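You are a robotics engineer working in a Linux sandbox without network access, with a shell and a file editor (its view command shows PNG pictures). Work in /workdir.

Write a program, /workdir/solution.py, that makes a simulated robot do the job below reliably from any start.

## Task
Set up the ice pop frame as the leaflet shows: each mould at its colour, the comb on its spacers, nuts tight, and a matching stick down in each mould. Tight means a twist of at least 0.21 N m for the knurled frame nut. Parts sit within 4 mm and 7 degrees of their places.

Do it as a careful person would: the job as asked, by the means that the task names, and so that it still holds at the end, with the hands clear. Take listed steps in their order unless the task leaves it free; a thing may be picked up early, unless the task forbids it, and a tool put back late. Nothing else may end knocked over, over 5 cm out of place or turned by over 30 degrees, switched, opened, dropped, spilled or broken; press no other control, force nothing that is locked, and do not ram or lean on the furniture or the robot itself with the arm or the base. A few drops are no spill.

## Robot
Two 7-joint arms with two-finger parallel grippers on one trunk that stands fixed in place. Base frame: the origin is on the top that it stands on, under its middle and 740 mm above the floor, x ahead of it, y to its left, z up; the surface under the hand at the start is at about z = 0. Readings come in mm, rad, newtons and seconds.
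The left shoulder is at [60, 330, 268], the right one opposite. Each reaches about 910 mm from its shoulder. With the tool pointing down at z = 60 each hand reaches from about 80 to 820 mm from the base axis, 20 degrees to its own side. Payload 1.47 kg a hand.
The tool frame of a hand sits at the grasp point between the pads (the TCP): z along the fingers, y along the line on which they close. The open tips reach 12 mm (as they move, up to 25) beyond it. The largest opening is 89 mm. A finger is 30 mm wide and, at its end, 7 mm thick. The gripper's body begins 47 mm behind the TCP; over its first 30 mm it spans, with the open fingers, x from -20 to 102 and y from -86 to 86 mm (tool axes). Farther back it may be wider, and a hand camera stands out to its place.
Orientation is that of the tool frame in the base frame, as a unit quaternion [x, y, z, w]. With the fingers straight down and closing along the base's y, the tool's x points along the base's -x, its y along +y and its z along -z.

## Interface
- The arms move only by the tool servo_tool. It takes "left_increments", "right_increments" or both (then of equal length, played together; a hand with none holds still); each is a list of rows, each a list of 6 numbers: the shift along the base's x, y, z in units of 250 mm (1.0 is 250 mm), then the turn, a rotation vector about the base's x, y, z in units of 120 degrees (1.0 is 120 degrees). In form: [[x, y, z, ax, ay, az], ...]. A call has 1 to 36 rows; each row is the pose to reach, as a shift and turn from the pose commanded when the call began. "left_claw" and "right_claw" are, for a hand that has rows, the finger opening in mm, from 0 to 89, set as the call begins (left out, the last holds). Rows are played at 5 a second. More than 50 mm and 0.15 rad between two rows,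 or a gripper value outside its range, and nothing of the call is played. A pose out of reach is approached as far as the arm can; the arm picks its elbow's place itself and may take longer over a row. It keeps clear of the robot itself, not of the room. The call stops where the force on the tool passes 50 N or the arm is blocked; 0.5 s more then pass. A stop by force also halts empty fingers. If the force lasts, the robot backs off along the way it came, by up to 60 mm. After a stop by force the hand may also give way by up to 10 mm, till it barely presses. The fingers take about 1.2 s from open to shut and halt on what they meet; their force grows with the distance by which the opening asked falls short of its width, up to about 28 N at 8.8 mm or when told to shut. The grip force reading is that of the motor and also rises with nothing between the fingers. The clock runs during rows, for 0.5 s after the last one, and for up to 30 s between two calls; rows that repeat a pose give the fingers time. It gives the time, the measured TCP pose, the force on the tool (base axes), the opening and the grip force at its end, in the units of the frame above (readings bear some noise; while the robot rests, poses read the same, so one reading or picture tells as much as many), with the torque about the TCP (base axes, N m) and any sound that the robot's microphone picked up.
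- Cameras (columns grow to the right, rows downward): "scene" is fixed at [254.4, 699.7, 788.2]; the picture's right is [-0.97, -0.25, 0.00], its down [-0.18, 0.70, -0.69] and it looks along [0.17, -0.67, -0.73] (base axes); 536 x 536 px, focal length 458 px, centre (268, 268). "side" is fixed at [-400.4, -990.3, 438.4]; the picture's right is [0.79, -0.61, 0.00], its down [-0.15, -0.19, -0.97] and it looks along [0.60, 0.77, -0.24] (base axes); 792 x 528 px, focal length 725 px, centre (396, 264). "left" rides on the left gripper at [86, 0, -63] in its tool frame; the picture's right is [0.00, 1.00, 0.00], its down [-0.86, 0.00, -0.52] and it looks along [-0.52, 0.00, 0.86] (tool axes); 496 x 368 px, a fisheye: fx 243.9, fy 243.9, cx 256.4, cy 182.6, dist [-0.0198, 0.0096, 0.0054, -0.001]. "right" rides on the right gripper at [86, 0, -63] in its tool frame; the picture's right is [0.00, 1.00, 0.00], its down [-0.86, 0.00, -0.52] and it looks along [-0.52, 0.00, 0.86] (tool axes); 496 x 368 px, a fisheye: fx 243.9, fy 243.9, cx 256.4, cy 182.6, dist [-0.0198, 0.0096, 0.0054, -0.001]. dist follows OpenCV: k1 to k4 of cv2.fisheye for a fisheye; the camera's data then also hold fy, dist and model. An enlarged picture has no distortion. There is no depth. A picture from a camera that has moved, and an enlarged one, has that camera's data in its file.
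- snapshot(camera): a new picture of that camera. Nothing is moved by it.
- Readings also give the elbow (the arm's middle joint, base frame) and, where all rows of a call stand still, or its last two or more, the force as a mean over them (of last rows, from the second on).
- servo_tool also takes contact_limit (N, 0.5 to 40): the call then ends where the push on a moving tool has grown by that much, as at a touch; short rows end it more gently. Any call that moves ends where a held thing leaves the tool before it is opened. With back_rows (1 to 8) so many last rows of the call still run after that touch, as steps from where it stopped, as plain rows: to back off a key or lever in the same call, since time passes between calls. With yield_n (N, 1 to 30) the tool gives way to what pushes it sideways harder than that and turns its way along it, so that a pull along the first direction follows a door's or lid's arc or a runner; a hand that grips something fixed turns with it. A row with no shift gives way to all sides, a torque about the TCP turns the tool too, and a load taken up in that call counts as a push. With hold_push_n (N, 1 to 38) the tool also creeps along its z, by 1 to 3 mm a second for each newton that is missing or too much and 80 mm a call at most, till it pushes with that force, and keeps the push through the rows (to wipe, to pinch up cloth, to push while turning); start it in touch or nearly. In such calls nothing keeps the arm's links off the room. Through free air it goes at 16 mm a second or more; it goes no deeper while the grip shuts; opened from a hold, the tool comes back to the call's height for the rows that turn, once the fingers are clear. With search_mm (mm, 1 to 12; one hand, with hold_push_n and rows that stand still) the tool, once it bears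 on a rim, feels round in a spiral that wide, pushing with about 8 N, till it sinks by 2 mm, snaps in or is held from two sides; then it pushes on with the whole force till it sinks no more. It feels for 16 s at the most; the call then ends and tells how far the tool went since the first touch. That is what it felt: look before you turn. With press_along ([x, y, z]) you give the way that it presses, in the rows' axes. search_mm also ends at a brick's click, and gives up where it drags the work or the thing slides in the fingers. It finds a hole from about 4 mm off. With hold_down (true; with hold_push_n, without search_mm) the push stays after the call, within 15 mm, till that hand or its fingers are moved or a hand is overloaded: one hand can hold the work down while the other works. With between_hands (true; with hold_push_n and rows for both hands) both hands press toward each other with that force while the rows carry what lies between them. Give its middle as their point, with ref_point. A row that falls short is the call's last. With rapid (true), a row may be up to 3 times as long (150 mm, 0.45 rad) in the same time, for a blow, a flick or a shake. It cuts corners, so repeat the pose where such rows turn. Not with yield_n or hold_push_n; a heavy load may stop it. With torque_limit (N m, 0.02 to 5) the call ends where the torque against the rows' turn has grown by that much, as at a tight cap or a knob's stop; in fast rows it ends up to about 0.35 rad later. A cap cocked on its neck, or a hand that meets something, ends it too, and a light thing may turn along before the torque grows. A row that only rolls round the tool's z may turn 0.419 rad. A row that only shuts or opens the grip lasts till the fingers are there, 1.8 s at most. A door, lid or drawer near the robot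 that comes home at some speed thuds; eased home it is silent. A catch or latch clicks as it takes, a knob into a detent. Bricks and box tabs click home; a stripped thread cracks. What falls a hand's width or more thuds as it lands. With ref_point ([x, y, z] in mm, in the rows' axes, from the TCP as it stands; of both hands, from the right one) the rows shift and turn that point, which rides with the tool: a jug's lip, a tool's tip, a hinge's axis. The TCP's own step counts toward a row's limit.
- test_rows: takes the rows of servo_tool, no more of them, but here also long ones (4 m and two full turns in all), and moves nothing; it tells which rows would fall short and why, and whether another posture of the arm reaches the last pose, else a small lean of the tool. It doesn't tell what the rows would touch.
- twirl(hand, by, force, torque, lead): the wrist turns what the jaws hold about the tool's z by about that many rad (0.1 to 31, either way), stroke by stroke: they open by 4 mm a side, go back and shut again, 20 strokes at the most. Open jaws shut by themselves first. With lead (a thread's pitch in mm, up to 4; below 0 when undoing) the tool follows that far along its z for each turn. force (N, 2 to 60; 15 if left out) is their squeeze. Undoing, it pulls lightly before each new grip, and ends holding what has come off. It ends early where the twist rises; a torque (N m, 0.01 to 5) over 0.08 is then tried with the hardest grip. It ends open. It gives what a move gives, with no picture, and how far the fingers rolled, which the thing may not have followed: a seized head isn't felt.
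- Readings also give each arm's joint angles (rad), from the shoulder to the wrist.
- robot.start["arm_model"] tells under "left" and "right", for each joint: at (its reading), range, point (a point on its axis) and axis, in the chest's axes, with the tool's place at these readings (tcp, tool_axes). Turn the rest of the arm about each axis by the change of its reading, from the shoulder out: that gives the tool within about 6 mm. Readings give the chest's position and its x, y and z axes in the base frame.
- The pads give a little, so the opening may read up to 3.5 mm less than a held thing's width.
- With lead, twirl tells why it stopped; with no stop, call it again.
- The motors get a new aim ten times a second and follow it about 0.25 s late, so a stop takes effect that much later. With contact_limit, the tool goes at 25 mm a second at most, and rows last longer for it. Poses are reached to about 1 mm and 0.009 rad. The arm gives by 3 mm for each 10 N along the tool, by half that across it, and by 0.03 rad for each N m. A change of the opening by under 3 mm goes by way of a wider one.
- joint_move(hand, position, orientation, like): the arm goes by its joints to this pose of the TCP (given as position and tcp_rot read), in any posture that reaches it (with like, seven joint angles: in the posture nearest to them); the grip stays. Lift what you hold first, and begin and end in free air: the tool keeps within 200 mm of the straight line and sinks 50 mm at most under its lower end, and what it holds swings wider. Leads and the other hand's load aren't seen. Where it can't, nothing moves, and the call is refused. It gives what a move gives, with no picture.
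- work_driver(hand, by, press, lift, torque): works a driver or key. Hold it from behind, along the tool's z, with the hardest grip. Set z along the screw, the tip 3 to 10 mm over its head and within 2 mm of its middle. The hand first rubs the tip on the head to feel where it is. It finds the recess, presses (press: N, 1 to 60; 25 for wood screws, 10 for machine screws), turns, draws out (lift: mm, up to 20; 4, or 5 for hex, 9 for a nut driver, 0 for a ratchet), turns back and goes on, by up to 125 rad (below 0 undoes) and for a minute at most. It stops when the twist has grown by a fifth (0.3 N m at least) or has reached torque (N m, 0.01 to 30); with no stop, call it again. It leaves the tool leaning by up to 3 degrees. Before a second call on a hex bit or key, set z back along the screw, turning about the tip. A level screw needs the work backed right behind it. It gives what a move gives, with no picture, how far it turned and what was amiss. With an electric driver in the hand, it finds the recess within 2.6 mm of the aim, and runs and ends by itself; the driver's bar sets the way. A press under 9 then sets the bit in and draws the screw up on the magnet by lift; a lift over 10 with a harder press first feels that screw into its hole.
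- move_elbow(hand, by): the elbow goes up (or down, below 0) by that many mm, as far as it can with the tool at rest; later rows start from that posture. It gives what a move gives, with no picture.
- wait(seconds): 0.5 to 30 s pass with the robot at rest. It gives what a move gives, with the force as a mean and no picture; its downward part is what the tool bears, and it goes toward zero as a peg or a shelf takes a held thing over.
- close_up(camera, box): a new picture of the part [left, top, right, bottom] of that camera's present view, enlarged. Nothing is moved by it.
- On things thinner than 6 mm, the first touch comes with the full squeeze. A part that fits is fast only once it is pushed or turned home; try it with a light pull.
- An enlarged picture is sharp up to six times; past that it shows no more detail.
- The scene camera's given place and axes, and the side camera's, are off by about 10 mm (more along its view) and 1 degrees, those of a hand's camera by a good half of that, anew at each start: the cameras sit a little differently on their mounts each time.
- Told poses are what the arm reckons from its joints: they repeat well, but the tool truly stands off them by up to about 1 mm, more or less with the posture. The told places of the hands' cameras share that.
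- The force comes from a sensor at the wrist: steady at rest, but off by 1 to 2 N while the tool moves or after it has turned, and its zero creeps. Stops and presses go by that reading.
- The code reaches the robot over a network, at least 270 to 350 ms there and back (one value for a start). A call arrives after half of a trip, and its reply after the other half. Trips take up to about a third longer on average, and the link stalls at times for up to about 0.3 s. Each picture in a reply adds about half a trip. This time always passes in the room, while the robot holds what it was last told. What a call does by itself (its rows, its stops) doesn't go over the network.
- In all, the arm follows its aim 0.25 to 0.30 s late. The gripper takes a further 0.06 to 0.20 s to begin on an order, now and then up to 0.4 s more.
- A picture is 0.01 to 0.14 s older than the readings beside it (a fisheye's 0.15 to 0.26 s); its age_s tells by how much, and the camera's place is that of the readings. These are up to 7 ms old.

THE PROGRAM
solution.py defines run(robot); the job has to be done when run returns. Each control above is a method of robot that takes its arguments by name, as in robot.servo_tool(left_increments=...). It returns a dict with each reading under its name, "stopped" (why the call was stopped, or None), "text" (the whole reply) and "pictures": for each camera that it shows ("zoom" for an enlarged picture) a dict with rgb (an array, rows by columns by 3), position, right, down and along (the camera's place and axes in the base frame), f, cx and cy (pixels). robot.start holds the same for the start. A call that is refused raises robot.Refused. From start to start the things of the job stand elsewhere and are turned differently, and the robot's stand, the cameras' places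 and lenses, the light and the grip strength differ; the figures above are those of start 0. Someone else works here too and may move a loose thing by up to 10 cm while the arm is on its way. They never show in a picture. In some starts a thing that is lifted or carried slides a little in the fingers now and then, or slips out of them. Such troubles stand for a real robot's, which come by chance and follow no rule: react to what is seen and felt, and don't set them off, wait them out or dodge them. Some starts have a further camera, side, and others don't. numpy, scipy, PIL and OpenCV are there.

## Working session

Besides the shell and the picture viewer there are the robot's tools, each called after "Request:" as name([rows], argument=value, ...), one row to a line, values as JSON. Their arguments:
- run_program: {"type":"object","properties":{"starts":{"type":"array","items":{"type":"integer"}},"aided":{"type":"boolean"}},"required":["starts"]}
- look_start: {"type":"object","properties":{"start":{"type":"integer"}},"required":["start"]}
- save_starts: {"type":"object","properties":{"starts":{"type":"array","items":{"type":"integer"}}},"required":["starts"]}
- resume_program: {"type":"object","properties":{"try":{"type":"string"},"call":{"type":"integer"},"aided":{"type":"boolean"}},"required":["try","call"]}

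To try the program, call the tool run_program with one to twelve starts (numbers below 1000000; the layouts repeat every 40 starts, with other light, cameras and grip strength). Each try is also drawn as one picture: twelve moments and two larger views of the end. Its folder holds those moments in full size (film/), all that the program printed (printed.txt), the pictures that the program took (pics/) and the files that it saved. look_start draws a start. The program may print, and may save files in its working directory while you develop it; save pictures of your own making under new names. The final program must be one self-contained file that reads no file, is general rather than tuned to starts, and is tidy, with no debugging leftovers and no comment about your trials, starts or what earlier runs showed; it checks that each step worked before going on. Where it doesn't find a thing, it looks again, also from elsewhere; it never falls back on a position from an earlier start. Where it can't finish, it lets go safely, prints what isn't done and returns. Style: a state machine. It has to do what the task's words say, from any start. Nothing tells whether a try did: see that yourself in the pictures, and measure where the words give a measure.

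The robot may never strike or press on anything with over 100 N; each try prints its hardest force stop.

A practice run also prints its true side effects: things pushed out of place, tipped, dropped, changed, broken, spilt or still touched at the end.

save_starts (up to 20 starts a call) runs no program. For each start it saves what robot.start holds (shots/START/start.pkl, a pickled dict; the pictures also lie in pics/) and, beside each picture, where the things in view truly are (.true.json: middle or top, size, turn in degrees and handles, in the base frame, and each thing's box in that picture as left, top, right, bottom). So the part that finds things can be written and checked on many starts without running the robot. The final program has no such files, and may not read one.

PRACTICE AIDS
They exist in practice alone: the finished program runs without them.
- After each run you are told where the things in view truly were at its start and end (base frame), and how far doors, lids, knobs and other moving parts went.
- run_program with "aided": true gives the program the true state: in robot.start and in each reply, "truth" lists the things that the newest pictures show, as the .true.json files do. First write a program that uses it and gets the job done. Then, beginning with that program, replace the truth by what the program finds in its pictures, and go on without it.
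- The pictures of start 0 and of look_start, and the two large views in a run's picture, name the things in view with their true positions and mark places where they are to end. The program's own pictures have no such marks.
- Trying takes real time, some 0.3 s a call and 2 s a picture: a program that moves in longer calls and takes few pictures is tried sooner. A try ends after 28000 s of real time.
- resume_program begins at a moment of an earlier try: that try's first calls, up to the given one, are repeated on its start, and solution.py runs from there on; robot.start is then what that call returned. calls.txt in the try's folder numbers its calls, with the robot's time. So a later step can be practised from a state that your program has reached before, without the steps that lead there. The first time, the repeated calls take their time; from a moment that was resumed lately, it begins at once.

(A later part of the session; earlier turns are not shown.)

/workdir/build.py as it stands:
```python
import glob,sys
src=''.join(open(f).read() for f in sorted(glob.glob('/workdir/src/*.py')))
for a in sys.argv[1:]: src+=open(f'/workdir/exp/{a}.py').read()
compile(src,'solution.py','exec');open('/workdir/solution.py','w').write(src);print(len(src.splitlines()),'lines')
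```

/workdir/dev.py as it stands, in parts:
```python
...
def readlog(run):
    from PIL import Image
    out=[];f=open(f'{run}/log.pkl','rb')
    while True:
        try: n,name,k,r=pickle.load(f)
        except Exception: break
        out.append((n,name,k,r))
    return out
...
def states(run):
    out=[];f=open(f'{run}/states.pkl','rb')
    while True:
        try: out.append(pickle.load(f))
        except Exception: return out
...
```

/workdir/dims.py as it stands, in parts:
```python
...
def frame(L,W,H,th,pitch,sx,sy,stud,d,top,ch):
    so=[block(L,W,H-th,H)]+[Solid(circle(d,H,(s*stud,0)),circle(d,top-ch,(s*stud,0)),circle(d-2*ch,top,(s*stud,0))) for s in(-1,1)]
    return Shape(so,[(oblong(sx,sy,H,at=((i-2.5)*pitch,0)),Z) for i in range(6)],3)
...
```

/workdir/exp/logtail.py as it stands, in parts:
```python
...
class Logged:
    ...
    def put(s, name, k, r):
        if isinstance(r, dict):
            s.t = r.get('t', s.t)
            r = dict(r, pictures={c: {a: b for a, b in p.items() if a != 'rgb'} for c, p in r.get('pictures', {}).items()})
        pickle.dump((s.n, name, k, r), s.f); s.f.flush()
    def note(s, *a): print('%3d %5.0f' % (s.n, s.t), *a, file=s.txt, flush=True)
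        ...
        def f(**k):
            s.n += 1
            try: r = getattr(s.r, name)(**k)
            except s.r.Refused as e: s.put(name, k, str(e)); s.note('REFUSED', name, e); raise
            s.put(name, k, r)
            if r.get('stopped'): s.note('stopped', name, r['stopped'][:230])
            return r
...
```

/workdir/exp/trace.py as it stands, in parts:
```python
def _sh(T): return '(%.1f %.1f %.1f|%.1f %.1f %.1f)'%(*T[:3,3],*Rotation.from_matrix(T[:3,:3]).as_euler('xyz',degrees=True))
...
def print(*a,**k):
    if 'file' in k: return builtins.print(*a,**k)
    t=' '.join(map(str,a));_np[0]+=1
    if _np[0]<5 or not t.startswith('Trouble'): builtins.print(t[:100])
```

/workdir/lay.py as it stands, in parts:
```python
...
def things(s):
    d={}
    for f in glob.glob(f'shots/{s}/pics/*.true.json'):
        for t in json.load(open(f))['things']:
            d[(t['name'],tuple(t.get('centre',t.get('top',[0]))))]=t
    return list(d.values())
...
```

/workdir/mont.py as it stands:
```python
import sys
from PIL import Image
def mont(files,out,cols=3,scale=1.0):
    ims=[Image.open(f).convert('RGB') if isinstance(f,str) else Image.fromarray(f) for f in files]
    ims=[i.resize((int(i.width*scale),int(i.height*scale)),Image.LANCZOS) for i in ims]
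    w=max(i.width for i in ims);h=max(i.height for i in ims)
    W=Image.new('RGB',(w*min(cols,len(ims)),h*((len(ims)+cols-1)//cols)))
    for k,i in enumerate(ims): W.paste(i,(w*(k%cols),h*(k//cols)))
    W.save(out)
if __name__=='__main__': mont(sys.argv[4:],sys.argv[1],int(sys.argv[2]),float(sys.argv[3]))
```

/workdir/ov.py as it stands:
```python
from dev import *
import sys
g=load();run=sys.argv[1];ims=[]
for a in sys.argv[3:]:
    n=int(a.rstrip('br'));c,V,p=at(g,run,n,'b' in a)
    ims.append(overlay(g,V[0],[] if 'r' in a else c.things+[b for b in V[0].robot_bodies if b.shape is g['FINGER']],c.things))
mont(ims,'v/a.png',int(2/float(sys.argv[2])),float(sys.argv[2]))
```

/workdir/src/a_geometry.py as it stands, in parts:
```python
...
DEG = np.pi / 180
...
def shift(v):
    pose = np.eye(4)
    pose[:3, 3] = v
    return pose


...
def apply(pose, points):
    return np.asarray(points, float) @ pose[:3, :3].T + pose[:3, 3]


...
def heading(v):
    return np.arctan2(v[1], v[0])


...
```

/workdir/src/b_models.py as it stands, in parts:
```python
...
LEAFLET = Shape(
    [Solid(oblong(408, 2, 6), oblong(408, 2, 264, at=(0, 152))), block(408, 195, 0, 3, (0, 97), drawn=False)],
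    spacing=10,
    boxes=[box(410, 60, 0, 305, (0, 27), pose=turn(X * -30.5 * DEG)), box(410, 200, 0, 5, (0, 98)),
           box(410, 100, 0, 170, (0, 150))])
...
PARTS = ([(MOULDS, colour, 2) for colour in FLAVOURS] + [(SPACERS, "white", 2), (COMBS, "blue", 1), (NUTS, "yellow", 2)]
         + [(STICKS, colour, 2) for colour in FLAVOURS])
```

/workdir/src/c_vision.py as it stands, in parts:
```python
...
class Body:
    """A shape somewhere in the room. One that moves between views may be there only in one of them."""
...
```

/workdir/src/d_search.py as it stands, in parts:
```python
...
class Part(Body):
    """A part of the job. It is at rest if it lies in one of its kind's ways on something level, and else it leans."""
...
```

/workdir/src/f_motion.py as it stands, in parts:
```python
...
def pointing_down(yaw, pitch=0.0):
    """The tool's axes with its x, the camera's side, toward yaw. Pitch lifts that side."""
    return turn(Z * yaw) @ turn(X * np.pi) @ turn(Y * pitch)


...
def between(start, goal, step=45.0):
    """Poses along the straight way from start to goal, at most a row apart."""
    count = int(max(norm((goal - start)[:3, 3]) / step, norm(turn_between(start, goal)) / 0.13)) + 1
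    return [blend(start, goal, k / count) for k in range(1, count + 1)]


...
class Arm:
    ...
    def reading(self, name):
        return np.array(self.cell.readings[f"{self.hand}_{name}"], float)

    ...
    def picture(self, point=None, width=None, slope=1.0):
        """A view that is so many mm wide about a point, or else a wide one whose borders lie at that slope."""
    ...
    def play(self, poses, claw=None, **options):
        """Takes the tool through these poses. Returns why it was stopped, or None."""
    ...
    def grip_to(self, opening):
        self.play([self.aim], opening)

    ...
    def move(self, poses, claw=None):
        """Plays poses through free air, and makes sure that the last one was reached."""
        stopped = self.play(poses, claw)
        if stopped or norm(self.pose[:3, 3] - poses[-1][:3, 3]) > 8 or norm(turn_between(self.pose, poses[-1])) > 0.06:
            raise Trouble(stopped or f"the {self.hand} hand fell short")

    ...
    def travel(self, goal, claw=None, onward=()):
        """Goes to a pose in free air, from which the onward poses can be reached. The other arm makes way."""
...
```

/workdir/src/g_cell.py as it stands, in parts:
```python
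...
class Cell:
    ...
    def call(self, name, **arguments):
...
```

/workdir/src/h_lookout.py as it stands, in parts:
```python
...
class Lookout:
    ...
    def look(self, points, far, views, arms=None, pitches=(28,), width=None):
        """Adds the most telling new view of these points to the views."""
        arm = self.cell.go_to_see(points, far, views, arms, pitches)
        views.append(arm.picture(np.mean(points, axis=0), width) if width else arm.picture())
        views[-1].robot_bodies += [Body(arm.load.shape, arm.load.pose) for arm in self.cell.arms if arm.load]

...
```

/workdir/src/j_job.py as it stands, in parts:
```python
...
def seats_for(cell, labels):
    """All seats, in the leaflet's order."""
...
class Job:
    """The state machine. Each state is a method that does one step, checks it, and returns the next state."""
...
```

```bash
cd /workdir && cat > tw.py <<'E'
from dev import *
import sys
for run in sys.argv[1:]:
  for n,name,k,r in readlog(run):
    if name=='twirl' and isinstance(r,dict):
        h=k['hand'];extra=[l for l in r['text'].splitlines() if not l.startswith(('left_','right_','t:','chest'))]
        print(n,r['t'],k['by'],r[h+'_position'],r[h+'_gripper_width'],r[h+'_moment'],[ (x,r[x]) for x in r if not x.startswith(('left_','right_','chest')) and x not in('t','text','pictures')],' | '.join(extra)[:300] if '-v' in run or n==299 else '')
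E
python3 tw.py runs/016_start4 runs/016_start11; python3 ov.py runs/016_start4 0.33 296 297 300r 302r 304r 306r 309 327 328 331r 335r 342
```

```text
299 521.9 8 [334.2, -188.0, 155.0] 41.2 [-0.06, -0.01, -0.01] [('stopped', None), ('fingers rolled', 7.994), ('strokes', 4)] fingers rolled: 7.994 | strokes: 4
301 561.7 8 [335.0, -188.4, 154.3] 39.1 [-0.03, 0.03, 0.0] [('stopped', None), ('fingers rolled', 7.994), ('strokes', 4)] 
303 592.7 8 [335.5, -188.4, 154.8] 39.1 [-0.14, 0.03, -0.02] [('stopped', None), ('fingers rolled', 7.994), ('strokes', 4)] 
305 632.7 8 [332.6, -189.9, 157.7] 0.0 [-0.05, 0.08, -0.01] [('stopped', 'the grip shut on nothing'), ('fingers rolled', 5.585), ('strokes', 3)] 
330 717.3 8 [367.2, 150.4, 150.5] 41.6 [-0.08, 0.26, 0.01] [('stopped', None), ('fingers rolled', 7.994), ('strokes', 4)] 
332 748.4 8 [366.8, 150.3, 148.8] 41.6 [0.05, -0.14, 0.0] [('stopped', None), ('fingers rolled', 7.994), ('strokes', 4)] 
334 788.0 8 [367.1, 150.0, 146.9] 41.6 [-0.04, 0.24, 0.01] [('stopped', None), ('fingers rolled', 7.994), ('strokes', 4)] 
336 828.9 8 [365.7, 150.5, 144.7] 41.2 [0.0, 0.08, 0.01] [('stopped', None), ('fingers rolled', 7.994), ('strokes', 5)] 
338 866.0 8 [366.7, 150.4, 143.5] 39.1 [-0.03, 0.14, 0.02] [('stopped', 'the twist at the wrist rose to the torque asked for'), ('fingers rolled', 6.144), ('strokes', 5)] 
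243 408.1 8 [347.3, -105.4, 149.5] 39.0 [-0.08, 0.0, -0.02] [('stopped', None), ('fingers rolled', 7.994), ('strokes', 4)] 
245 439.1 8 [347.7, -105.6, 148.1] 40.3 [-0.34, -0.02, -0.06] [('stopped', None), ('fingers rolled', 7.994), ('strokes', 4)] 
247 478.6 8 [347.5, -105.9, 147.0] 40.3 [-0.12, -0.01, -0.02] [('stopped', None), ('fingers rolled', 7.994), ('strokes', 4)] 
249 509.5 8 [347.7, -105.9, 145.4] 40.3 [-0.38, -0.01, -0.07] [('stopped', None), ('fingers rolled', 7.994), ('strokes', 4)] 
251 547.5 8 [347.0, -106.3, 144.3] 39.0 [-0.21, -0.01, -0.04] [('stopped', 'the twist at the wrist rose to the torque asked for'), ('fingers rolled', 6.056), ('strokes', 4)] 
290 646.9 8 [349.3, 234.9, 149.3] 41.9 [0.23, 0.06, 0.03] [('stopped', None), ('fingers rolled', 7.994), ('strokes', 4)] 
292 678.2 8 [350.0, 234.3, 147.5] 41.9 [-0.08, -0.01, -0.03] [('stopped', None), ('fingers rolled', 7.994), ('strokes', 4)] 
294 718.0 8 [349.5, 234.5, 145.5] 41.6 [0.18, 0.04, 0.03] [('stopped', None), ('fingers rolled', 7.994), ('strokes', 4)] 
296 749.2 8 [349.4, 234.4, 144.7] 41.3 [-0.12, -0.03, -0.05] [('stopped', None), ('fingers rolled', 7.994), ('strokes', 4)] 
298 787.0 8 [348.5, 234.8, 143.6] 40.3 [0.0, -0.02, -0.01] [('stopped', 'the twist at the wrist rose to the torque asked for'), ('fingers rolled', 5.812), ('strokes', 4)] 
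```

View /workdir/v/a.png

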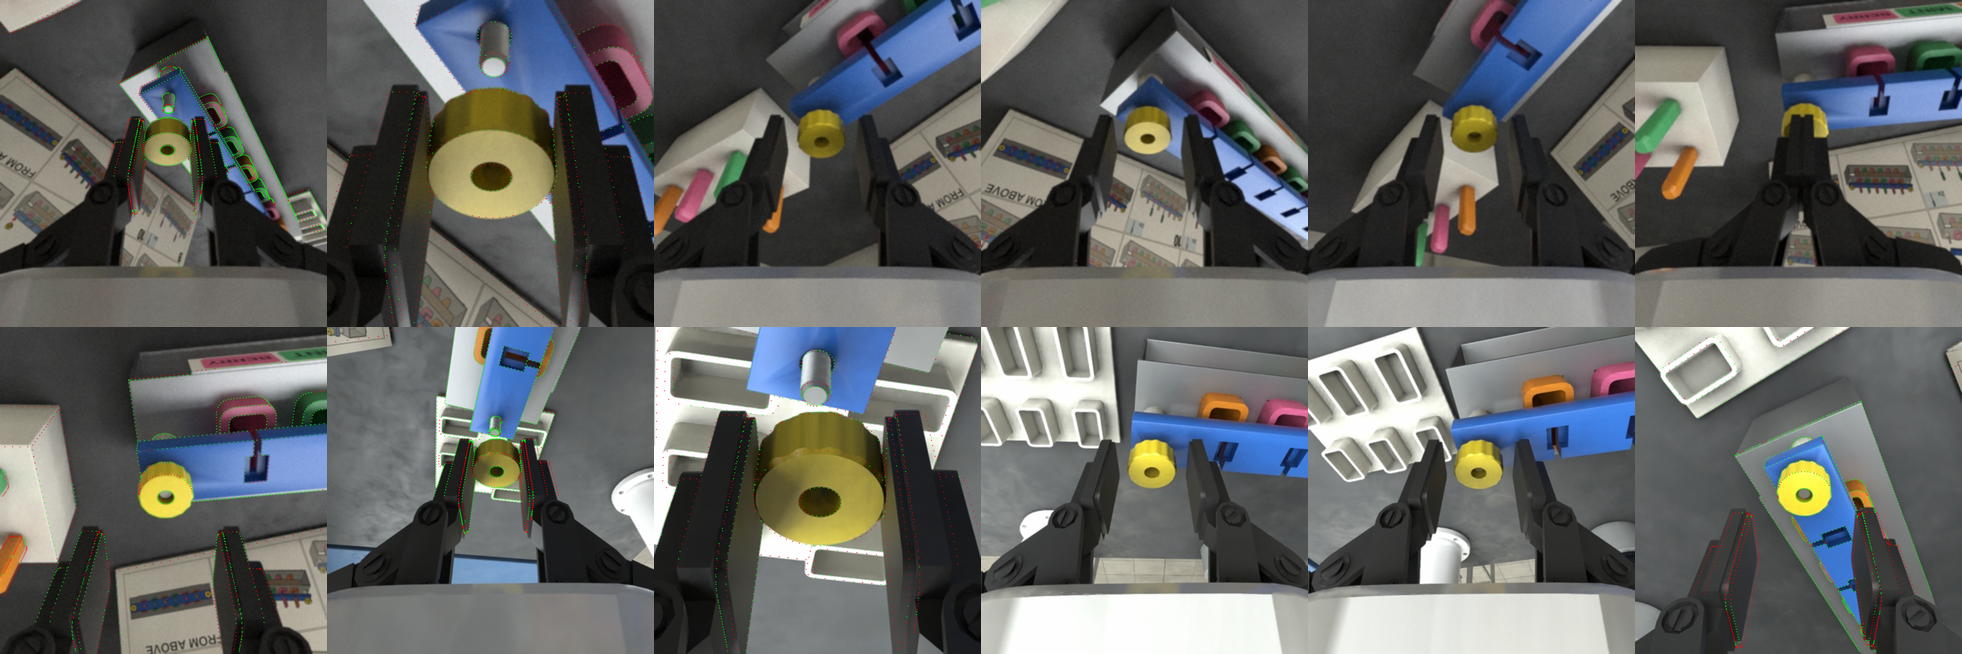

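```bash
cd /workdir; ls v | head -60; ls runs | head -20
```

```text
a.png
b.png
lay0.png
lay1.png
m0.png
m1.png
003_start0
004_start0
005_start0
006_start0
007_start0
008_start0
008_start21
008_start39
009_start0
010_start12
010_start33
010_start6
011_start0
012_start15
012_start16
012_start25
012_start3
012_start32
012_start33
013_start0
```

```bash
cd /workdir && ls runs/00[3-7]_start0/pics | grep -c zoom; for r in 003 004 005; do echo $r; ls runs/${r}_start0/pics | tr '\n' ' '; done; cat mont.py
```

```text
120
003
000_left.json 000_left.png 000_right.json 000_right.png 000_scene.json 000_scene.png 000_side.json 000_side.png 001_zoom.json 001_zoom.png 002_zoom.json 002_zoom.png 003_zoom.json 003_zoom.png 004_zoom.json 004_zoom.png 005_zoom.json 005_zoom.png 006_zoom.json 006_zoom.png 007_zoom.json 007_zoom.png 008_zoom.json 008_zoom.png 009_zoom.json 009_zoom.png 010_zoom.json 010_zoom.png 011_zoom.json 011_zoom.png 004
000_left.json 000_left.png 000_right.json 000_right.png 000_scene.json 000_scene.png 000_side.json 000_side.png 003_left.json 003_left.png 004_zoom.json 004_zoom.png 005_zoom.json 005_zoom.png 007_zoom.json 007_zoom.png 008_zoom.json 008_zoom.png 010_left.json 010_left.png 011_zoom.json 011_zoom.png 014_left.json 014_left.png 015_zoom.json 015_zoom.png 017_left.json 017_left.png 018_zoom.json 018_zoom.png 005
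000_left.json 000_left.png 000_right.json 000_right.png 000_scene.json 000_scene.png 000_side.json 000_side.png 019_zoom.json 019_zoom.png 022_zoom.json 022_zoom.png 024_zoom.json 024_zoom.png 027_zoom.json 027_zoom.png 029_zoom.json 029_zoom.png 032_zoom.json 032_zoom.png 034_zoom.json 034_zoom.png 037_zoom.json 037_zoom.png 040_zoom.json 040_zoom.png 042_zoom.json 042_zoom.png 045_zoom.json 045_zoom.png 048_zoom.json 048_zoom.png 050_zoom.json 050_zoom.png 053_zoom.json 053_zoom.png 056_zoom.json 056_zoom.png 058_zoom.json 058_zoom.png 061_zoom.json 061_zoom.png 064_zoom.json 064_zoom.png 067_zoom.json 067_zoom.png 070_zoom.json 070_zoom.png 073_zoom.json 073_zoom.png import sys
from PIL import Image
def mont(files,out,cols=3,scale=1.0):
    ims=[Image.open(f).convert('RGB') if isinstance(f,str) else Image.fromarray(f) for f in files]
    ims=[i.resize((int(i.width*scale),int(i.height*scale)),Image.LANCZOS) for i in ims]
    w=max(i.width for i in ims);h=max(i.height for i in ims)
    W=Image.new('RGB',(w*min(cols,len(ims)),h*((len(ims)+cols-1)//cols)))
    for k,i in enumerate(ims): W.paste(i,(w*(k%cols),h*(k//cols)))
    W.save(out)
if __name__=='__main__': mont(sys.argv[4:],sys.argv[1],int(sys.argv[2]),float(sys.argv[3]))
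```

```bash
cd /workdir && python3 mont.py v/a.png 4 0.6 runs/004_start0/pics/0{04,05,07,08,11,15,18}_zoom.png runs/003_start0/pics/001_zoom.png
```

```text
(no output)
```

View /workdir/v/a.png

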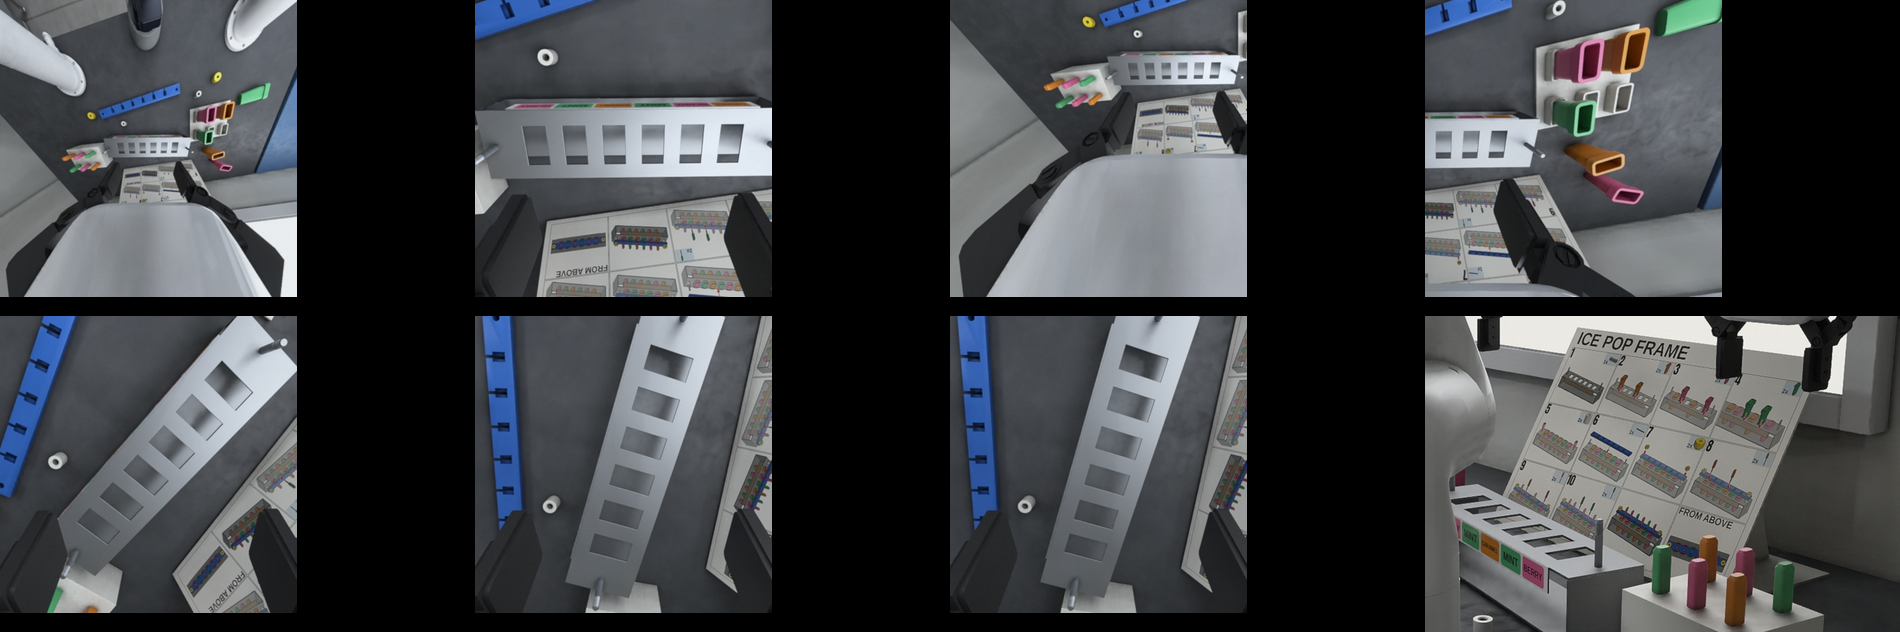

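```bash
cd /workdir && head -3 runs/016_start4/calls.txt | cut -c1-200; grep -n "twirl" runs/016_start4/calls.txt | cut -c1-100 | tail -2; tail -4 runs/016_start4/calls.txt | cut -c1-100
cat > mkres.py <<'E'
# mkres.py RUN n : writes exp/res.py, which restores the knowledge that the run had at its state ending with call n
from dev import *
import sys,base64,zlib
run,n=sys.argv[1],int(sys.argv[2]);L=readlog(run);st=[s for s in states(run) if s[0]<=n][-1]
cur={}
for e in L:
    if e[0]<=n and isinstance(e[3],dict): cur.update(e[3])
cur['pictures']=L[0][3]['pictures']
def plain(x):
    if isinstance(x,(np.ndarray,np.generic)): return x.tolist()
    if isinstance(x,dict): return {k:plain(v) for k,v in x.items()}
    if isinstance(x,(list,tuple)): return [plain(v) for v in x]
    return x
print('state',st[0],st[1],'t',cur['t'])
open('exp/res.py','w').write('''
_ST=%r
_CUR=%r
def resumed(robot):
    global _SF
    _SF=open('states.pkl','wb')
    r=Logged(robot);r.start=dict(_CUR,**{k:v for k,v in robot.start.items() if k!='pictures'})
    r.f.seek(0);r.f.truncate();r.put('start',{},r.start)
    job=Job(r);c=job.cell;K={k.shape:k for k,_,_ in PARTS}
    for name,col,pose,rest,seat in _ST[2]:
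        sh=globals()[name];pose=np.array(pose)
        if sh in K: b=Part(K[sh],col,pose);b.at_rest=rest
        else: b=Body(sh,pose,col)
        if name=='TABLE': c.table=b
        else: c.things.append(b)
        if name=='FRAME': c.frame=b
    for a,m in zip(c.arms,_ST[3]): a.mount.pose=np.array(m)
    job.seats=seats_for(c,'orange pink green orange green pink'.split())
    return job
def run(robot):
    job=resumed(robot);job.survey=job.choose
    try: job.run()
    finally: print('t',LOG.t,'calls',LOG.n)
'''%(plain(st),plain(cur)))
E
python3 mkres.py runs/016_start4 423
cat > exp/x1.py <<'E'
def run(robot):
    job=resumed(robot);c=job.cell;arm=c.arms[1];F=c.frame.pose
    # push on the stick
    goal=F@shift([-120,0,154+25+15])@pointing_down(np.pi/2)
    arm.travel(shift(Z*40)@goal,0);arm.move(between(arm.aim,goal))
    for lim in (3,10,20):
        arm.play([shift(-Z*k)@arm.aim for k in range(1,30 if lim==3 else 12)],contact_limit=lim)
        c.call('wait',seconds=0.5);LOG.note('push',lim,_sh(arm.pose),arm.reading('wrist_force'))
    arm.move(between(arm.aim,shift(Z*60)@arm.aim))
    # nut
    goal=shift([366.7,150.4,143.5])@pointing_down(heading(F[:3,0]))
    arm.travel(shift(Z*70)@goal,42);arm.play(between(arm.aim,goal,10),contact_limit=6);arm.picture(goal[:3,3]-Z*16,80);arm.grip_to(0)
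    LOG.note('grip',arm.opening,arm.reading('moment'))
    for sgn,steps in ((1,6),(-1,22)):
        for k in range(steps):
            arm.cell.call('servo_tool',right_increments=[[0,0,0,0,0,-sgn*0.012/(120*DEG)]]*2);arm.aim=arm.pose
            LOG.note('roll',sgn,'%.2f'%(heading(arm.pose[:3,0])/DEG),arm.reading('moment'),arm.reading('wrist_force'))
            if sgn>0 and arm.reading('moment')[2]>0.27: break
    arm.grip_to(42);arm.move(between(arm.aim,shift(Z*70)@arm.aim))
    Lf=next(b for b in c.things if b.shape is LEAFLET).pose
    for p in ([50,20,40],[150,20,40],[-50,20,40],[50,60,110],[150,60,110]):
        with contextlib.suppress(Trouble): job.lookout.look([apply(Lf,p)],230,[],pitches=(-20,),width=120)
E
python3 build.py logtail trace res x1; grep -n "998\.\|997\." runs/016_start4/calls.txt | cut -c1-80
```

```text
1 1.6 s servo_tool
2 1.9 s close_up
3 3.7 s servo_tool
336:336 828.9 s twirl
338:338 866.0 s twirl
788 1626.1 s servo_tool
789 1626.3 s close_up
790 1631.6 s servo_tool
791 1634.4 s servo_tool
state 423 choose t 997.8
2214 lines
422:422 997.8 s servo_tool
423:423 998.1 s close_up
```

Request:
resume_program(try="016_start4", call=423)

```text
start 4: the program crashed; ended at 1023 s after 10 calls; force stops 0; side effects: none; picture: runs/017_start4/film.png
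truly, at the start (base frame, mm): ice pop frame middle [351.0, -19.0, 65.0], turned -95.0 degrees; orange pop mould middle [605.0, 225.0, 42.0], turned -30.0 degrees; pink pop mould middle [317.0, 225.0, 50.0], turned -90.0 degrees; green pop mould middle [281.0, 414.0, 42.0], turned -55.0 degrees; orange pop mould middle [317.0, 285.0, 50.0], turned -90.0 degrees; green pop mould middle [507.0, 199.0, 42.0], turned 71.0 degrees; pink pop mould middle [388.0, 451.0, 42.0], turned -31.0 degrees; orange pop stick middle [321.0, -400.0, 62.0], turned -101.0 degrees; pink pop stick middle [390.0, -365.0, 62.0], turned -101.0 degrees; green pop stick middle [380.0, -412.0, 62.0], turned -101.0 degrees; orange pop stick middle [399.0, -318.0, 62.0], turned -101.0 degrees; green pop stick middle [340.0, -306.0, 62.0], turned -101.0 degrees; pink pop stick middle [331.0, -353.0, 62.0], turned -101.0 degrees; stick comb middle [214.0, -14.0, 6.0], turned -102.0 degrees; spacer middle [118.0, 157.0, 11.0], turned -55.0 degrees; spacer middle [73.0, -175.0, 11.0], turned -171.0 degrees
truly, at the end (base frame, mm): ice pop frame middle [351.0, -19.0, 65.0], turned -95.0 degrees; orange pop mould middle [349.0, -43.0, 52.0], turned -95.0 degrees; pink pop mould middle [340.0, -138.0, 52.0], turned -95.0 degrees; green pop mould middle [354.0, 4.0, 52.0], turned -95.0 degrees; orange pop mould middle [362.0, 101.0, 52.0], turned -95.0 degrees; green pop mould middle [345.0, -91.0, 52.0], turned 85.0 degrees; pink pop mould middle [358.0, 52.0, 52.0], turned -95.0 degrees; orange pop stick middle [321.0, -400.0, 62.0], turned -101.0 degrees; pink pop stick middle [390.0, -365.0, 62.0], turned -101.0 degrees; green pop stick middle [380.0, -412.0, 62.0], turned -101.0 degrees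; orange pop stick middle [362.0, 102.0, 96.0], turned -95.0 degrees; green pop stick middle [340.0, -306.0, 62.0], turned -101.0 degrees; pink pop stick middle [331.0, -353.0, 62.0], turned -101.0 degrees; stick comb middle [352.0, -18.0, 108.0], turned -95.0 degrees; spacer middle [367.0, 150.0, 91.0], turned -125.0 degrees; spacer middle [336.0, -188.0, 91.0], turned -133.0 degrees
Traceback (most recent call last):
  File "solution.py", line 2201, in run
    arm.move(between(arm.aim,shift(Z*60)@arm.aim))
    ~~~~~~~~^^^^^^^^^^^^^^^^^^^^^^^^^^^^^^^^^^^^^^
  File "solution.py", line 1116, in move
    raise Trouble(stopped or f"the {self.hand} hand fell short")
<run_path>.Trouble: the right hand fell short
```

```bash
cd /workdir && cat runs/017_start4/notes.txt | cut -c1-200; python3 lg.py runs/017_start4 0 20 | cut -c1-250
```

```text
  4  1012 stopped servo_tool stopped in row 18 (right hand): the force on the tool changed by as much as was asked; the commanded pose now lies on the row's line, as far along as the tool got
  5  1013 push 3 (362.4 101.2 178.4|-179.8 0.0 -5.0) [-0.2 -0.2  0.6]
  6  1015 stopped servo_tool stopped in row 7 (right hand): the force on the tool changed by as much as was asked; the commanded pose now lies on the row's line, as far along as the tool got
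  7  1017 push 10 (362.2 100.9 178.5|-179.8 0.0 -5.0) [0.  0.1 0. ]
  9  1021 push 20 (362.6 104.3 178.5|-179.3 -0.3 -4.9) [-2.1 -1.7 17.6]
0 998.1 start right {}  pos [-13.9, -623.9, 198.8] F [1.3, -0.1, 0.5] M [0.02, 0.19, 0.04] g 30.0 0.2 
1 test_rows right 
2 1006.1 servo_tool right {'right_claw': 0.0} rows 29 err [-0.3 -0.8 -0.4] [ 0.1 -0.3 -0.1] pos [361.2, 100.7, 233.7] F [1.5, 0.4, 0.3] M [-0.06, 0.23, 0.0] g 0.0 22.5 
3 1007.1 servo_tool right {} rows 1 err [-0.2  0.3  0.3] [0.2 0.4 0.1] pos [361.1, 101.2, 194.1] F [1.4, 0.4, 0.9] M [-0.04, 0.21, 0.01] g 0.0 22.9 
4 1011.6 servo_tool right {'contact_limit': 3} rows 29 err [ 1.2 -0.1 13.2] [-0.  -0.1 -0. ] pos [362.3, 101.1, 178.3] F [-0.2, -0.3, 0.8] M [0.04, -0.02, 0.0] g 0.0 22.0 stopped in row 18 (right hand): the force on the tool change
5 1013.0 wait right {'seconds': 0.5}  pos [362.4, 101.2, 178.4] F [-0.2, -0.2, 0.6] M [0.02, -0.03, 0.0] g 0.0 23.1 
6 1015.3 servo_tool right {'contact_limit': 10} rows 11 err [ 0.1  0.7 11. ] [0. 0. 0.] pos [362.5, 101.9, 178.4] F [0.0, -0.1, 0.5] M [-0.01, 0.0, 0.0] g 0.0 22.6 stopped in row 7 (right hand): the force on the tool changed
7 1016.6 wait right {'seconds': 0.5}  pos [362.2, 100.9, 178.5] F [0.0, 0.1, 0.0] M [-0.02, 0.0, 0.0] g 0.0 22.6 
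8 1019.6 servo_tool right {'contact_limit': 20} rows 11 err [ 0.4  3.3 11. ] [ 0.4 -0.4  0.1] pos [362.6, 104.2, 178.5] F [-2.0, -1.9, 17.7] M [-0.1, 0.11, 0.0] g 0.0 22.7 
9 1020.9 wait right {'seconds': 0.5}  pos [362.6, 104.3, 178.5] F [-2.1, -1.7, 17.6] M [-0.1, 0.09, 0.01] g 0.0 21.9 
10 1023.0 servo_tool right {} rows 2 err [ -1.6  -3.1 -11.2] [-0.4  0.4 -0.1] pos [361.0, 101.2, 227.3] F [0.3, 0.5, -0.3] M [-0.07, 0.05, 0.0] g 0.0 22.9 
```

```bash
cd /workdir && python3 - <<'E'
s=open('exp/x1.py').read()
i=s.index('    # push on');j=s.index('    # nut')
open('exp/x1.py','w').write(s[:i]+s[j:])
E
python3 build.py logtail trace res x1
```

```text
2207 lines
```

Request:
resume_program(try="016_start4", call=423)

```text
start 4: the program crashed; ended at 1013 s after 5 calls; force stops 0; side effects: none; picture: runs/018_start4/film.png
truly, at the start (base frame, mm): ice pop frame middle [351.0, -19.0, 65.0], turned -95.0 degrees; orange pop mould middle [605.0, 225.0, 42.0], turned -30.0 degrees; pink pop mould middle [317.0, 225.0, 50.0], turned -90.0 degrees; green pop mould middle [281.0, 414.0, 42.0], turned -55.0 degrees; orange pop mould middle [317.0, 285.0, 50.0], turned -90.0 degrees; green pop mould middle [507.0, 199.0, 42.0], turned 71.0 degrees; pink pop mould middle [388.0, 451.0, 42.0], turned -31.0 degrees; orange pop stick middle [321.0, -400.0, 62.0], turned -101.0 degrees; pink pop stick middle [390.0, -365.0, 62.0], turned -101.0 degrees; green pop stick middle [380.0, -412.0, 62.0], turned -101.0 degrees; orange pop stick middle [399.0, -318.0, 62.0], turned -101.0 degrees; green pop stick middle [340.0, -306.0, 62.0], turned -101.0 degrees; pink pop stick middle [331.0, -353.0, 62.0], turned -101.0 degrees; stick comb middle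 [214.0, -14.0, 6.0], turned -102.0 degrees; spacer middle [118.0, 157.0, 11.0], turned -55.0 degrees; spacer middle [73.0, -175.0, 11.0], turned -171.0 degrees
truly, at the end (base frame, mm): ice pop frame middle [351.0, -19.0, 65.0], turned -95.0 degrees; orange pop mould middle [349.0, -43.0, 52.0], turned -95.0 degrees; pink pop mould middle [340.0, -138.0, 52.0], turned -95.0 degrees; green pop mould middle [354.0, 4.0, 52.0], turned -95.0 degrees; orange pop mould middle [362.0, 101.0, 52.0], turned -95.0 degrees; green pop mould middle [345.0, -91.0, 52.0], turned 85.0 degrees; pink pop mould middle [358.0, 52.0, 52.0], turned -95.0 degrees; orange pop stick middle [321.0, -400.0, 62.0], turned -101.0 degrees; pink pop stick middle [390.0, -365.0, 62.0], turned -101.0 degrees; green pop stick middle [380.0, -412.0, 62.0], turned -101.0 degrees; orange pop stick middle [362.0, 101.0, 96.0], turned -95.0 degrees; green pop stick middle [340.0, -306.0, 62.0], turned -101.0 degrees; pink pop stick middle [331.0, -353.0, 62.0], turned -101.0 degrees; stick comb middle [352.0, -18.0, 108.0], turned -95.0 degrees; spacer middle [367.0, 150.0, 91.0], turned -125.0 degrees; spacer middle [336.0, -188.0, 91.0], turned -133.0 degrees
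Traceback (most recent call last):
  File "solution.py", line 2197, in run
    arm.travel(shift(Z*70)@goal,42);arm.play(between(arm.aim,goal,10),contact_limit=6);arm.picture(goal[:3,3]-Z*16,80);arm.grip_to(0)
                                                                                       ~~~~~~~~~~~^^^^^^^^^^^^^^^^^^^^
  File "solution.py", line 1068, in picture
    size, f = np.array(self.lens["rgb"].shape[1::-1]), self.lens["f"]
                       ~~~~~~~~~^^^^^^^
KeyError: 'rgb'
```

```bash
cd /workdir && cat runs/018_start4/notes.txt | cut -c1-120; python3 mont.py v/a.png 3 1 runs/018_start4/pics/*_zoom.png; ls runs/018_start4/pics | wc -l
```

```text
2
```

```bash
cd /workdir && python3 - <<'E'
s=open('mkres.py').read()
s=s.replace("    r.f.seek(0)","    for p in r.start['pictures'].values(): p['rgb']=np.zeros((368,496,3),np.uint8)\n    r.f.seek(0)")
open('mkres.py','w').write(s)
E
python3 mkres.py runs/016_start4 423; python3 build.py logtail trace res x1
```

```text
state 423 choose t 997.8
2208 lines
```

Request:
resume_program(try="016_start4", call=423)

```text
start 4: the program ran to its end; ended at 1067 s after 50 calls; force stops 0; side effects: none; picture: runs/019_start4/film.png
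truly, at the start (base frame, mm): ice pop frame middle [351.0, -19.0, 65.0], turned -95.0 degrees; orange pop mould middle [605.0, 225.0, 42.0], turned -30.0 degrees; pink pop mould middle [317.0, 225.0, 50.0], turned -90.0 degrees; green pop mould middle [281.0, 414.0, 42.0], turned -55.0 degrees; orange pop mould middle [317.0, 285.0, 50.0], turned -90.0 degrees; green pop mould middle [507.0, 199.0, 42.0], turned 71.0 degrees; pink pop mould middle [388.0, 451.0, 42.0], turned -31.0 degrees; orange pop stick middle [321.0, -400.0, 62.0], turned -101.0 degrees; pink pop stick middle [390.0, -365.0, 62.0], turned -101.0 degrees; green pop stick middle [380.0, -412.0, 62.0], turned -101.0 degrees; orange pop stick middle [399.0, -318.0, 62.0], turned -101.0 degrees; green pop stick middle [340.0, -306.0, 62.0], turned -101.0 degrees; pink pop stick middle [331.0, -353.0, 62.0], turned -101.0 degrees; stick comb middle [214.0, -14.0, 6.0], turned -102.0 degrees; spacer middle [118.0, 157.0, 11.0], turned -55.0 degrees; spacer middle [73.0, -175.0, 11.0], turned -171.0 degrees
truly, at the end (base frame, mm): ice pop frame middle [351.0, -19.0, 65.0], turned -95.0 degrees; orange pop mould middle [349.0, -43.0, 52.0], turned -95.0 degrees; pink pop mould middle [340.0, -138.0, 52.0], turned -95.0 degrees; green pop mould middle [354.0, 4.0, 52.0], turned -95.0 degrees; orange pop mould middle [362.0, 101.0, 52.0], turned -95.0 degrees; green pop mould middle [345.0, -91.0, 52.0], turned 85.0 degrees; pink pop mould middle [358.0, 52.0, 52.0], turned -95.0 degrees; orange pop stick middle [321.0, -400.0, 62.0], turned -101.0 degrees; pink pop stick middle [390.0, -365.0, 62.0], turned -101.0 degrees; green pop stick middle [380.0, -412.0, 62.0], turned -101.0 degrees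; orange pop stick middle [362.0, 101.0, 96.0], turned -95.0 degrees; green pop stick middle [340.0, -306.0, 62.0], turned -101.0 degrees; pink pop stick middle [331.0, -353.0, 62.0], turned -101.0 degrees; stick comb middle [352.0, -18.0, 108.0], turned -95.0 degrees; spacer middle [367.0, 150.0, 91.0], turned -125.0 degrees; spacer middle [337.0, -188.0, 91.0], turned -133.0 degrees
```

```bash
cd /workdir && cat runs/019_start4/notes.txt | cut -c1-120; python3 mont.py v/a.png 3 1 runs/019_start4/pics/*_zoom.png; ls runs/019_start4/pics | wc -l
```

```text
  7  1014 grip 27.9 [-0.02  0.17 -0.03]
  8  1015 roll 1 -95.27 [0.03 0.05 0.21] [ 0.1 -0.7  0.3]
  9  1016 roll 1 -96.00 [-0.01 -0.01  0.2 ] [0.6 0.4 0.1]
 10  1018 roll 1 -96.65 [-0.05 -0.16  0.2 ] [-0.3  0.1  0.1]
 11  1019 roll 1 -97.54 [-0.01 -0.1   0.2 ] [-0.7  0.1  0. ]
 12  1020 roll 1 -98.19 [-0.05 -0.06  0.24] [-0.3  0.5  0. ]
 13  1022 roll 1 -99.01 [ 0.02 -0.01  0.17] [0.  0.2 0. ]
 14  1023 roll -1 -98.76 [-0.06  0.01 -0.09] [0.  0.5 0. ]
 15  1024 roll -1 -98.51 [-0.04 -0.16 -0.18] [-0.4  0.4 -0.2]
 16  1025 roll -1 -97.70 [ 0.01  0.05 -0.22] [-0.2 -0.1  0. ]
 17  1026 roll -1 -96.89 [ 0.03  0.09 -0.18] [-0.3 -0.3  0.2]
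 18  1028 roll -1 -96.08 [ 0.03 -0.04 -0.19] [-0.4  0.6  0.1]
 19  1029 roll -1 -95.68 [-0.05 -0.14 -0.08] [-0.5 -0.1  0.1]
 20  1030 roll -1 -94.94 [ 0.01  0.11 -0.15] [-0.4 -0.2  0.4]
 21  1031 roll -1 -94.13 [-0.02  0.05 -0.16] [-0.4  0.8 -0.1]
 22  1033 roll -1 -93.32 [-0.04 -0.04 -0.12] [0.2 0.5 0. ]
 23  1034 roll -1 -92.92 [-0.01 -0.02 -0.14] [-0.5  0.2  0.2]
 24  1035 roll -1 -92.11 [-0.04 -0.02 -0.15] [ 0.   0.1 -0.1]
 25  1036 roll -1 -91.21 [-0.07  0.   -0.08] [0.2 0.2 0. ]
 26  1038 roll -1 -90.81 [-0.03  0.02 -0.16] [-0.1  0.7  0. ]
 27  1039 roll -1 -90.00 [-0.07 -0.15 -0.08] [0.2 0.8 0.1]
 28  1040 roll -1 -89.11 [ 0.01 -0.01 -0.08] [-0.5 -0.6  0.3]
 29  1041 roll -1 -88.54 [ 0.    0.07 -0.07] [ 0.1 -0.3 -0.1]
 30  1043 roll -1 -87.57 [-0.04  0.03 -0.14] [0.5 0.3 0. ]
 31  1044 roll -1 -87.25 [-0.08  0.1  -0.06] [0.1 0.3 0.8]
 32  1045 roll -1 -86.60 [-0.08 -0.02 -0.1 ] [-0.2  0.2  0.9]
 33  1046 roll -1 -85.54 [-0.12 -0.04 -0.04] [ 0.5  1.  -0.1]
 34  1048 roll -1 -85.22 [-0.05  0.03 -0.09] [0.4 0.5 0.2]
 35  1049 roll -1 -84.09 [ 0.01  0.1  -0.08] [ 0.3 -0.1  0.1]
14
```

View /workdir/v/a.png

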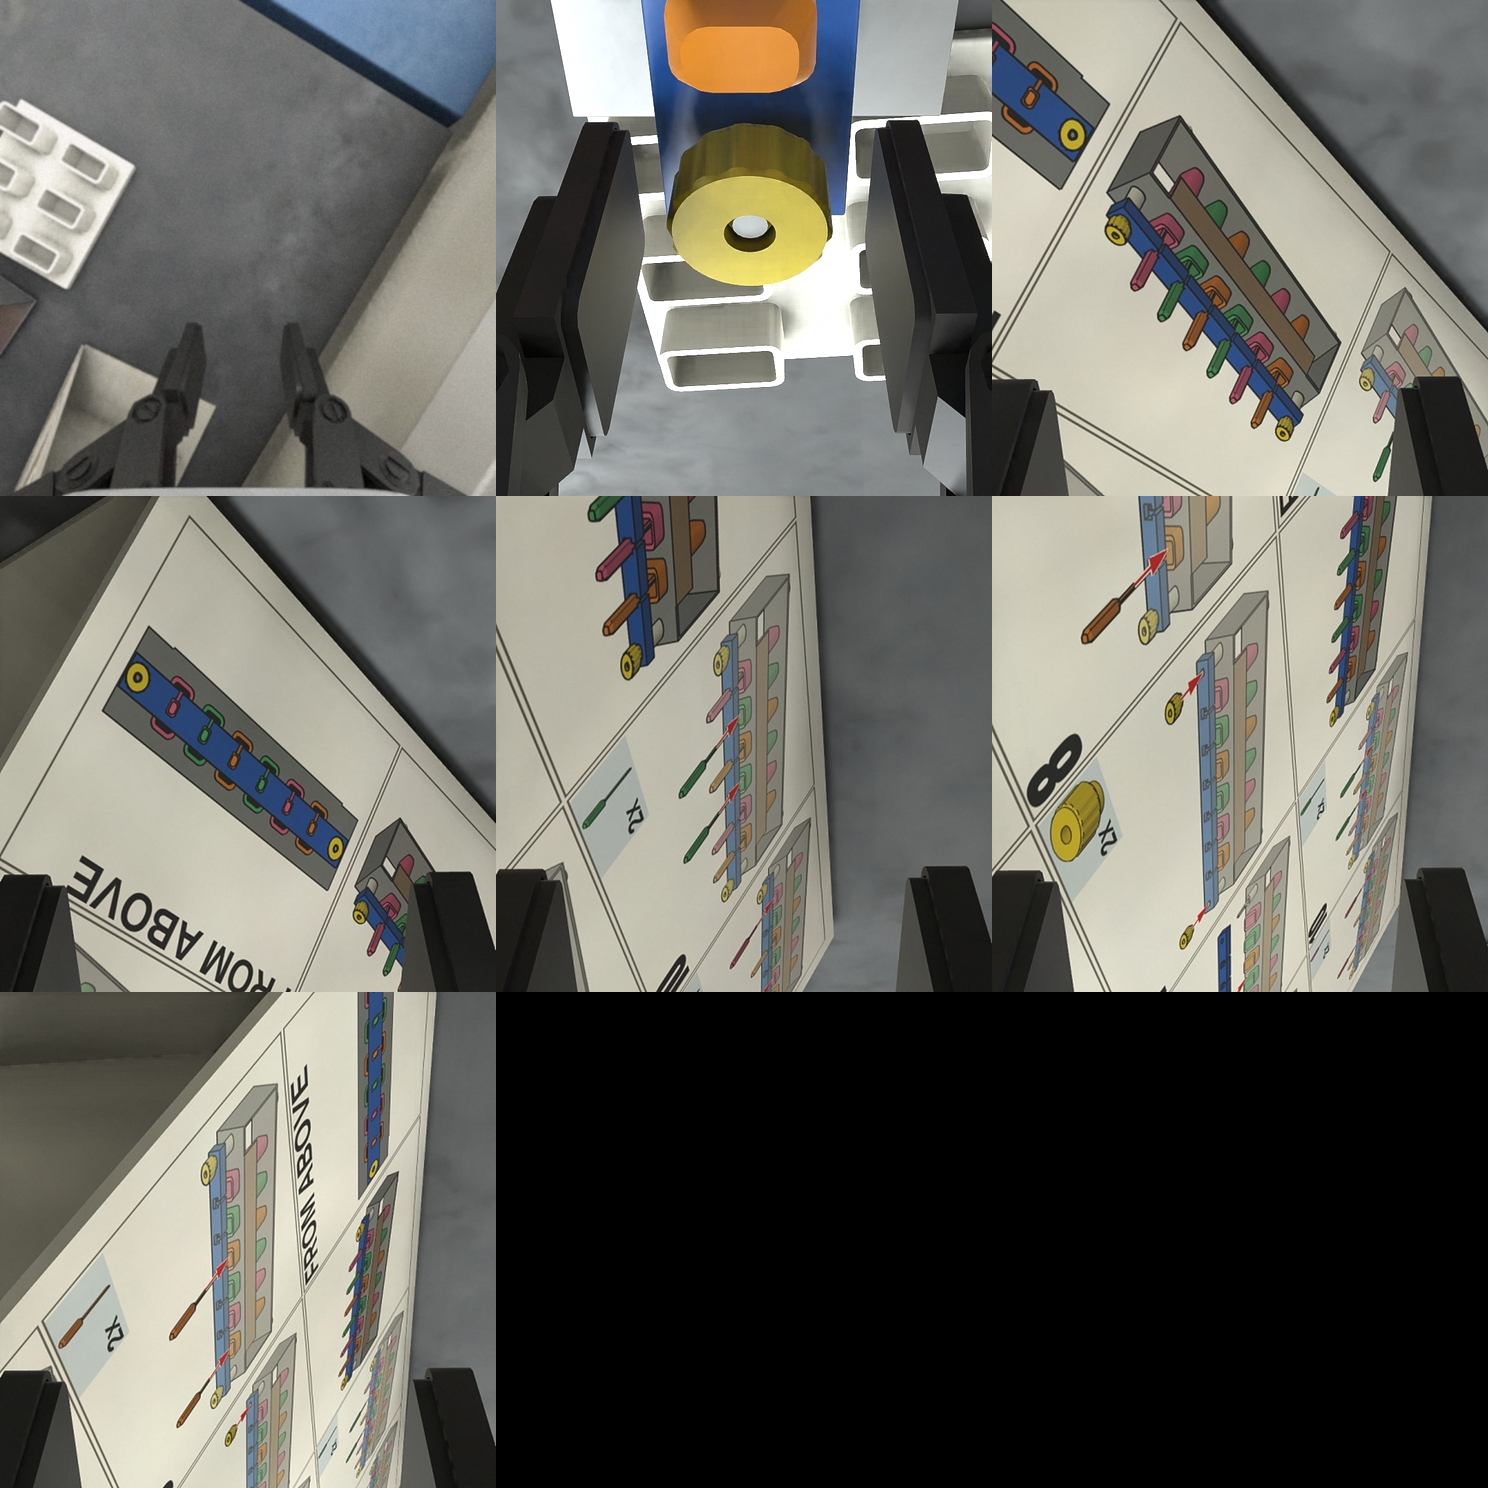

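```bash
cd /workdir && cat > exp/x1.py <<'E'
def run(robot):
    job=resumed(robot);c=job.cell;arm=c.arms[1];F=c.frame.pose
    goal=shift([366.7,150.4,141.5])@pointing_down(heading(F[:3,0]))
    arm.travel(shift(Z*70)@goal,42);arm.play(between(arm.aim,goal,10),contact_limit=6);arm.grip_to(0);arm.picture(goal[:3,3]-Z*16,80)
    LOG.note('grip',arm.opening,arm.reading('moment'))
    for sgn,steps in ((-1,30),(1,75)):
        for k in range(steps):
            r=arm.cell.call('servo_tool',right_increments=[[0,0,0,0,0,-sgn*0.03/(120*DEG)]]);arm.aim=arm.pose
            LOG.note('roll',sgn,'%.2f'%(heading(arm.pose[:3,0])/DEG),arm.reading('moment')[2],arm.opening,[(x,r[x]) for x in r if 'sound' in x or 'hear' in x])
            if k%15==14: arm.picture(goal[:3,3]-Z*16,80)
    arm.grip_to(42);arm.move(between(arm.aim,shift(Z*70)@arm.aim))
E
python3 build.py logtail trace res x1
```

```text
2204 lines
```

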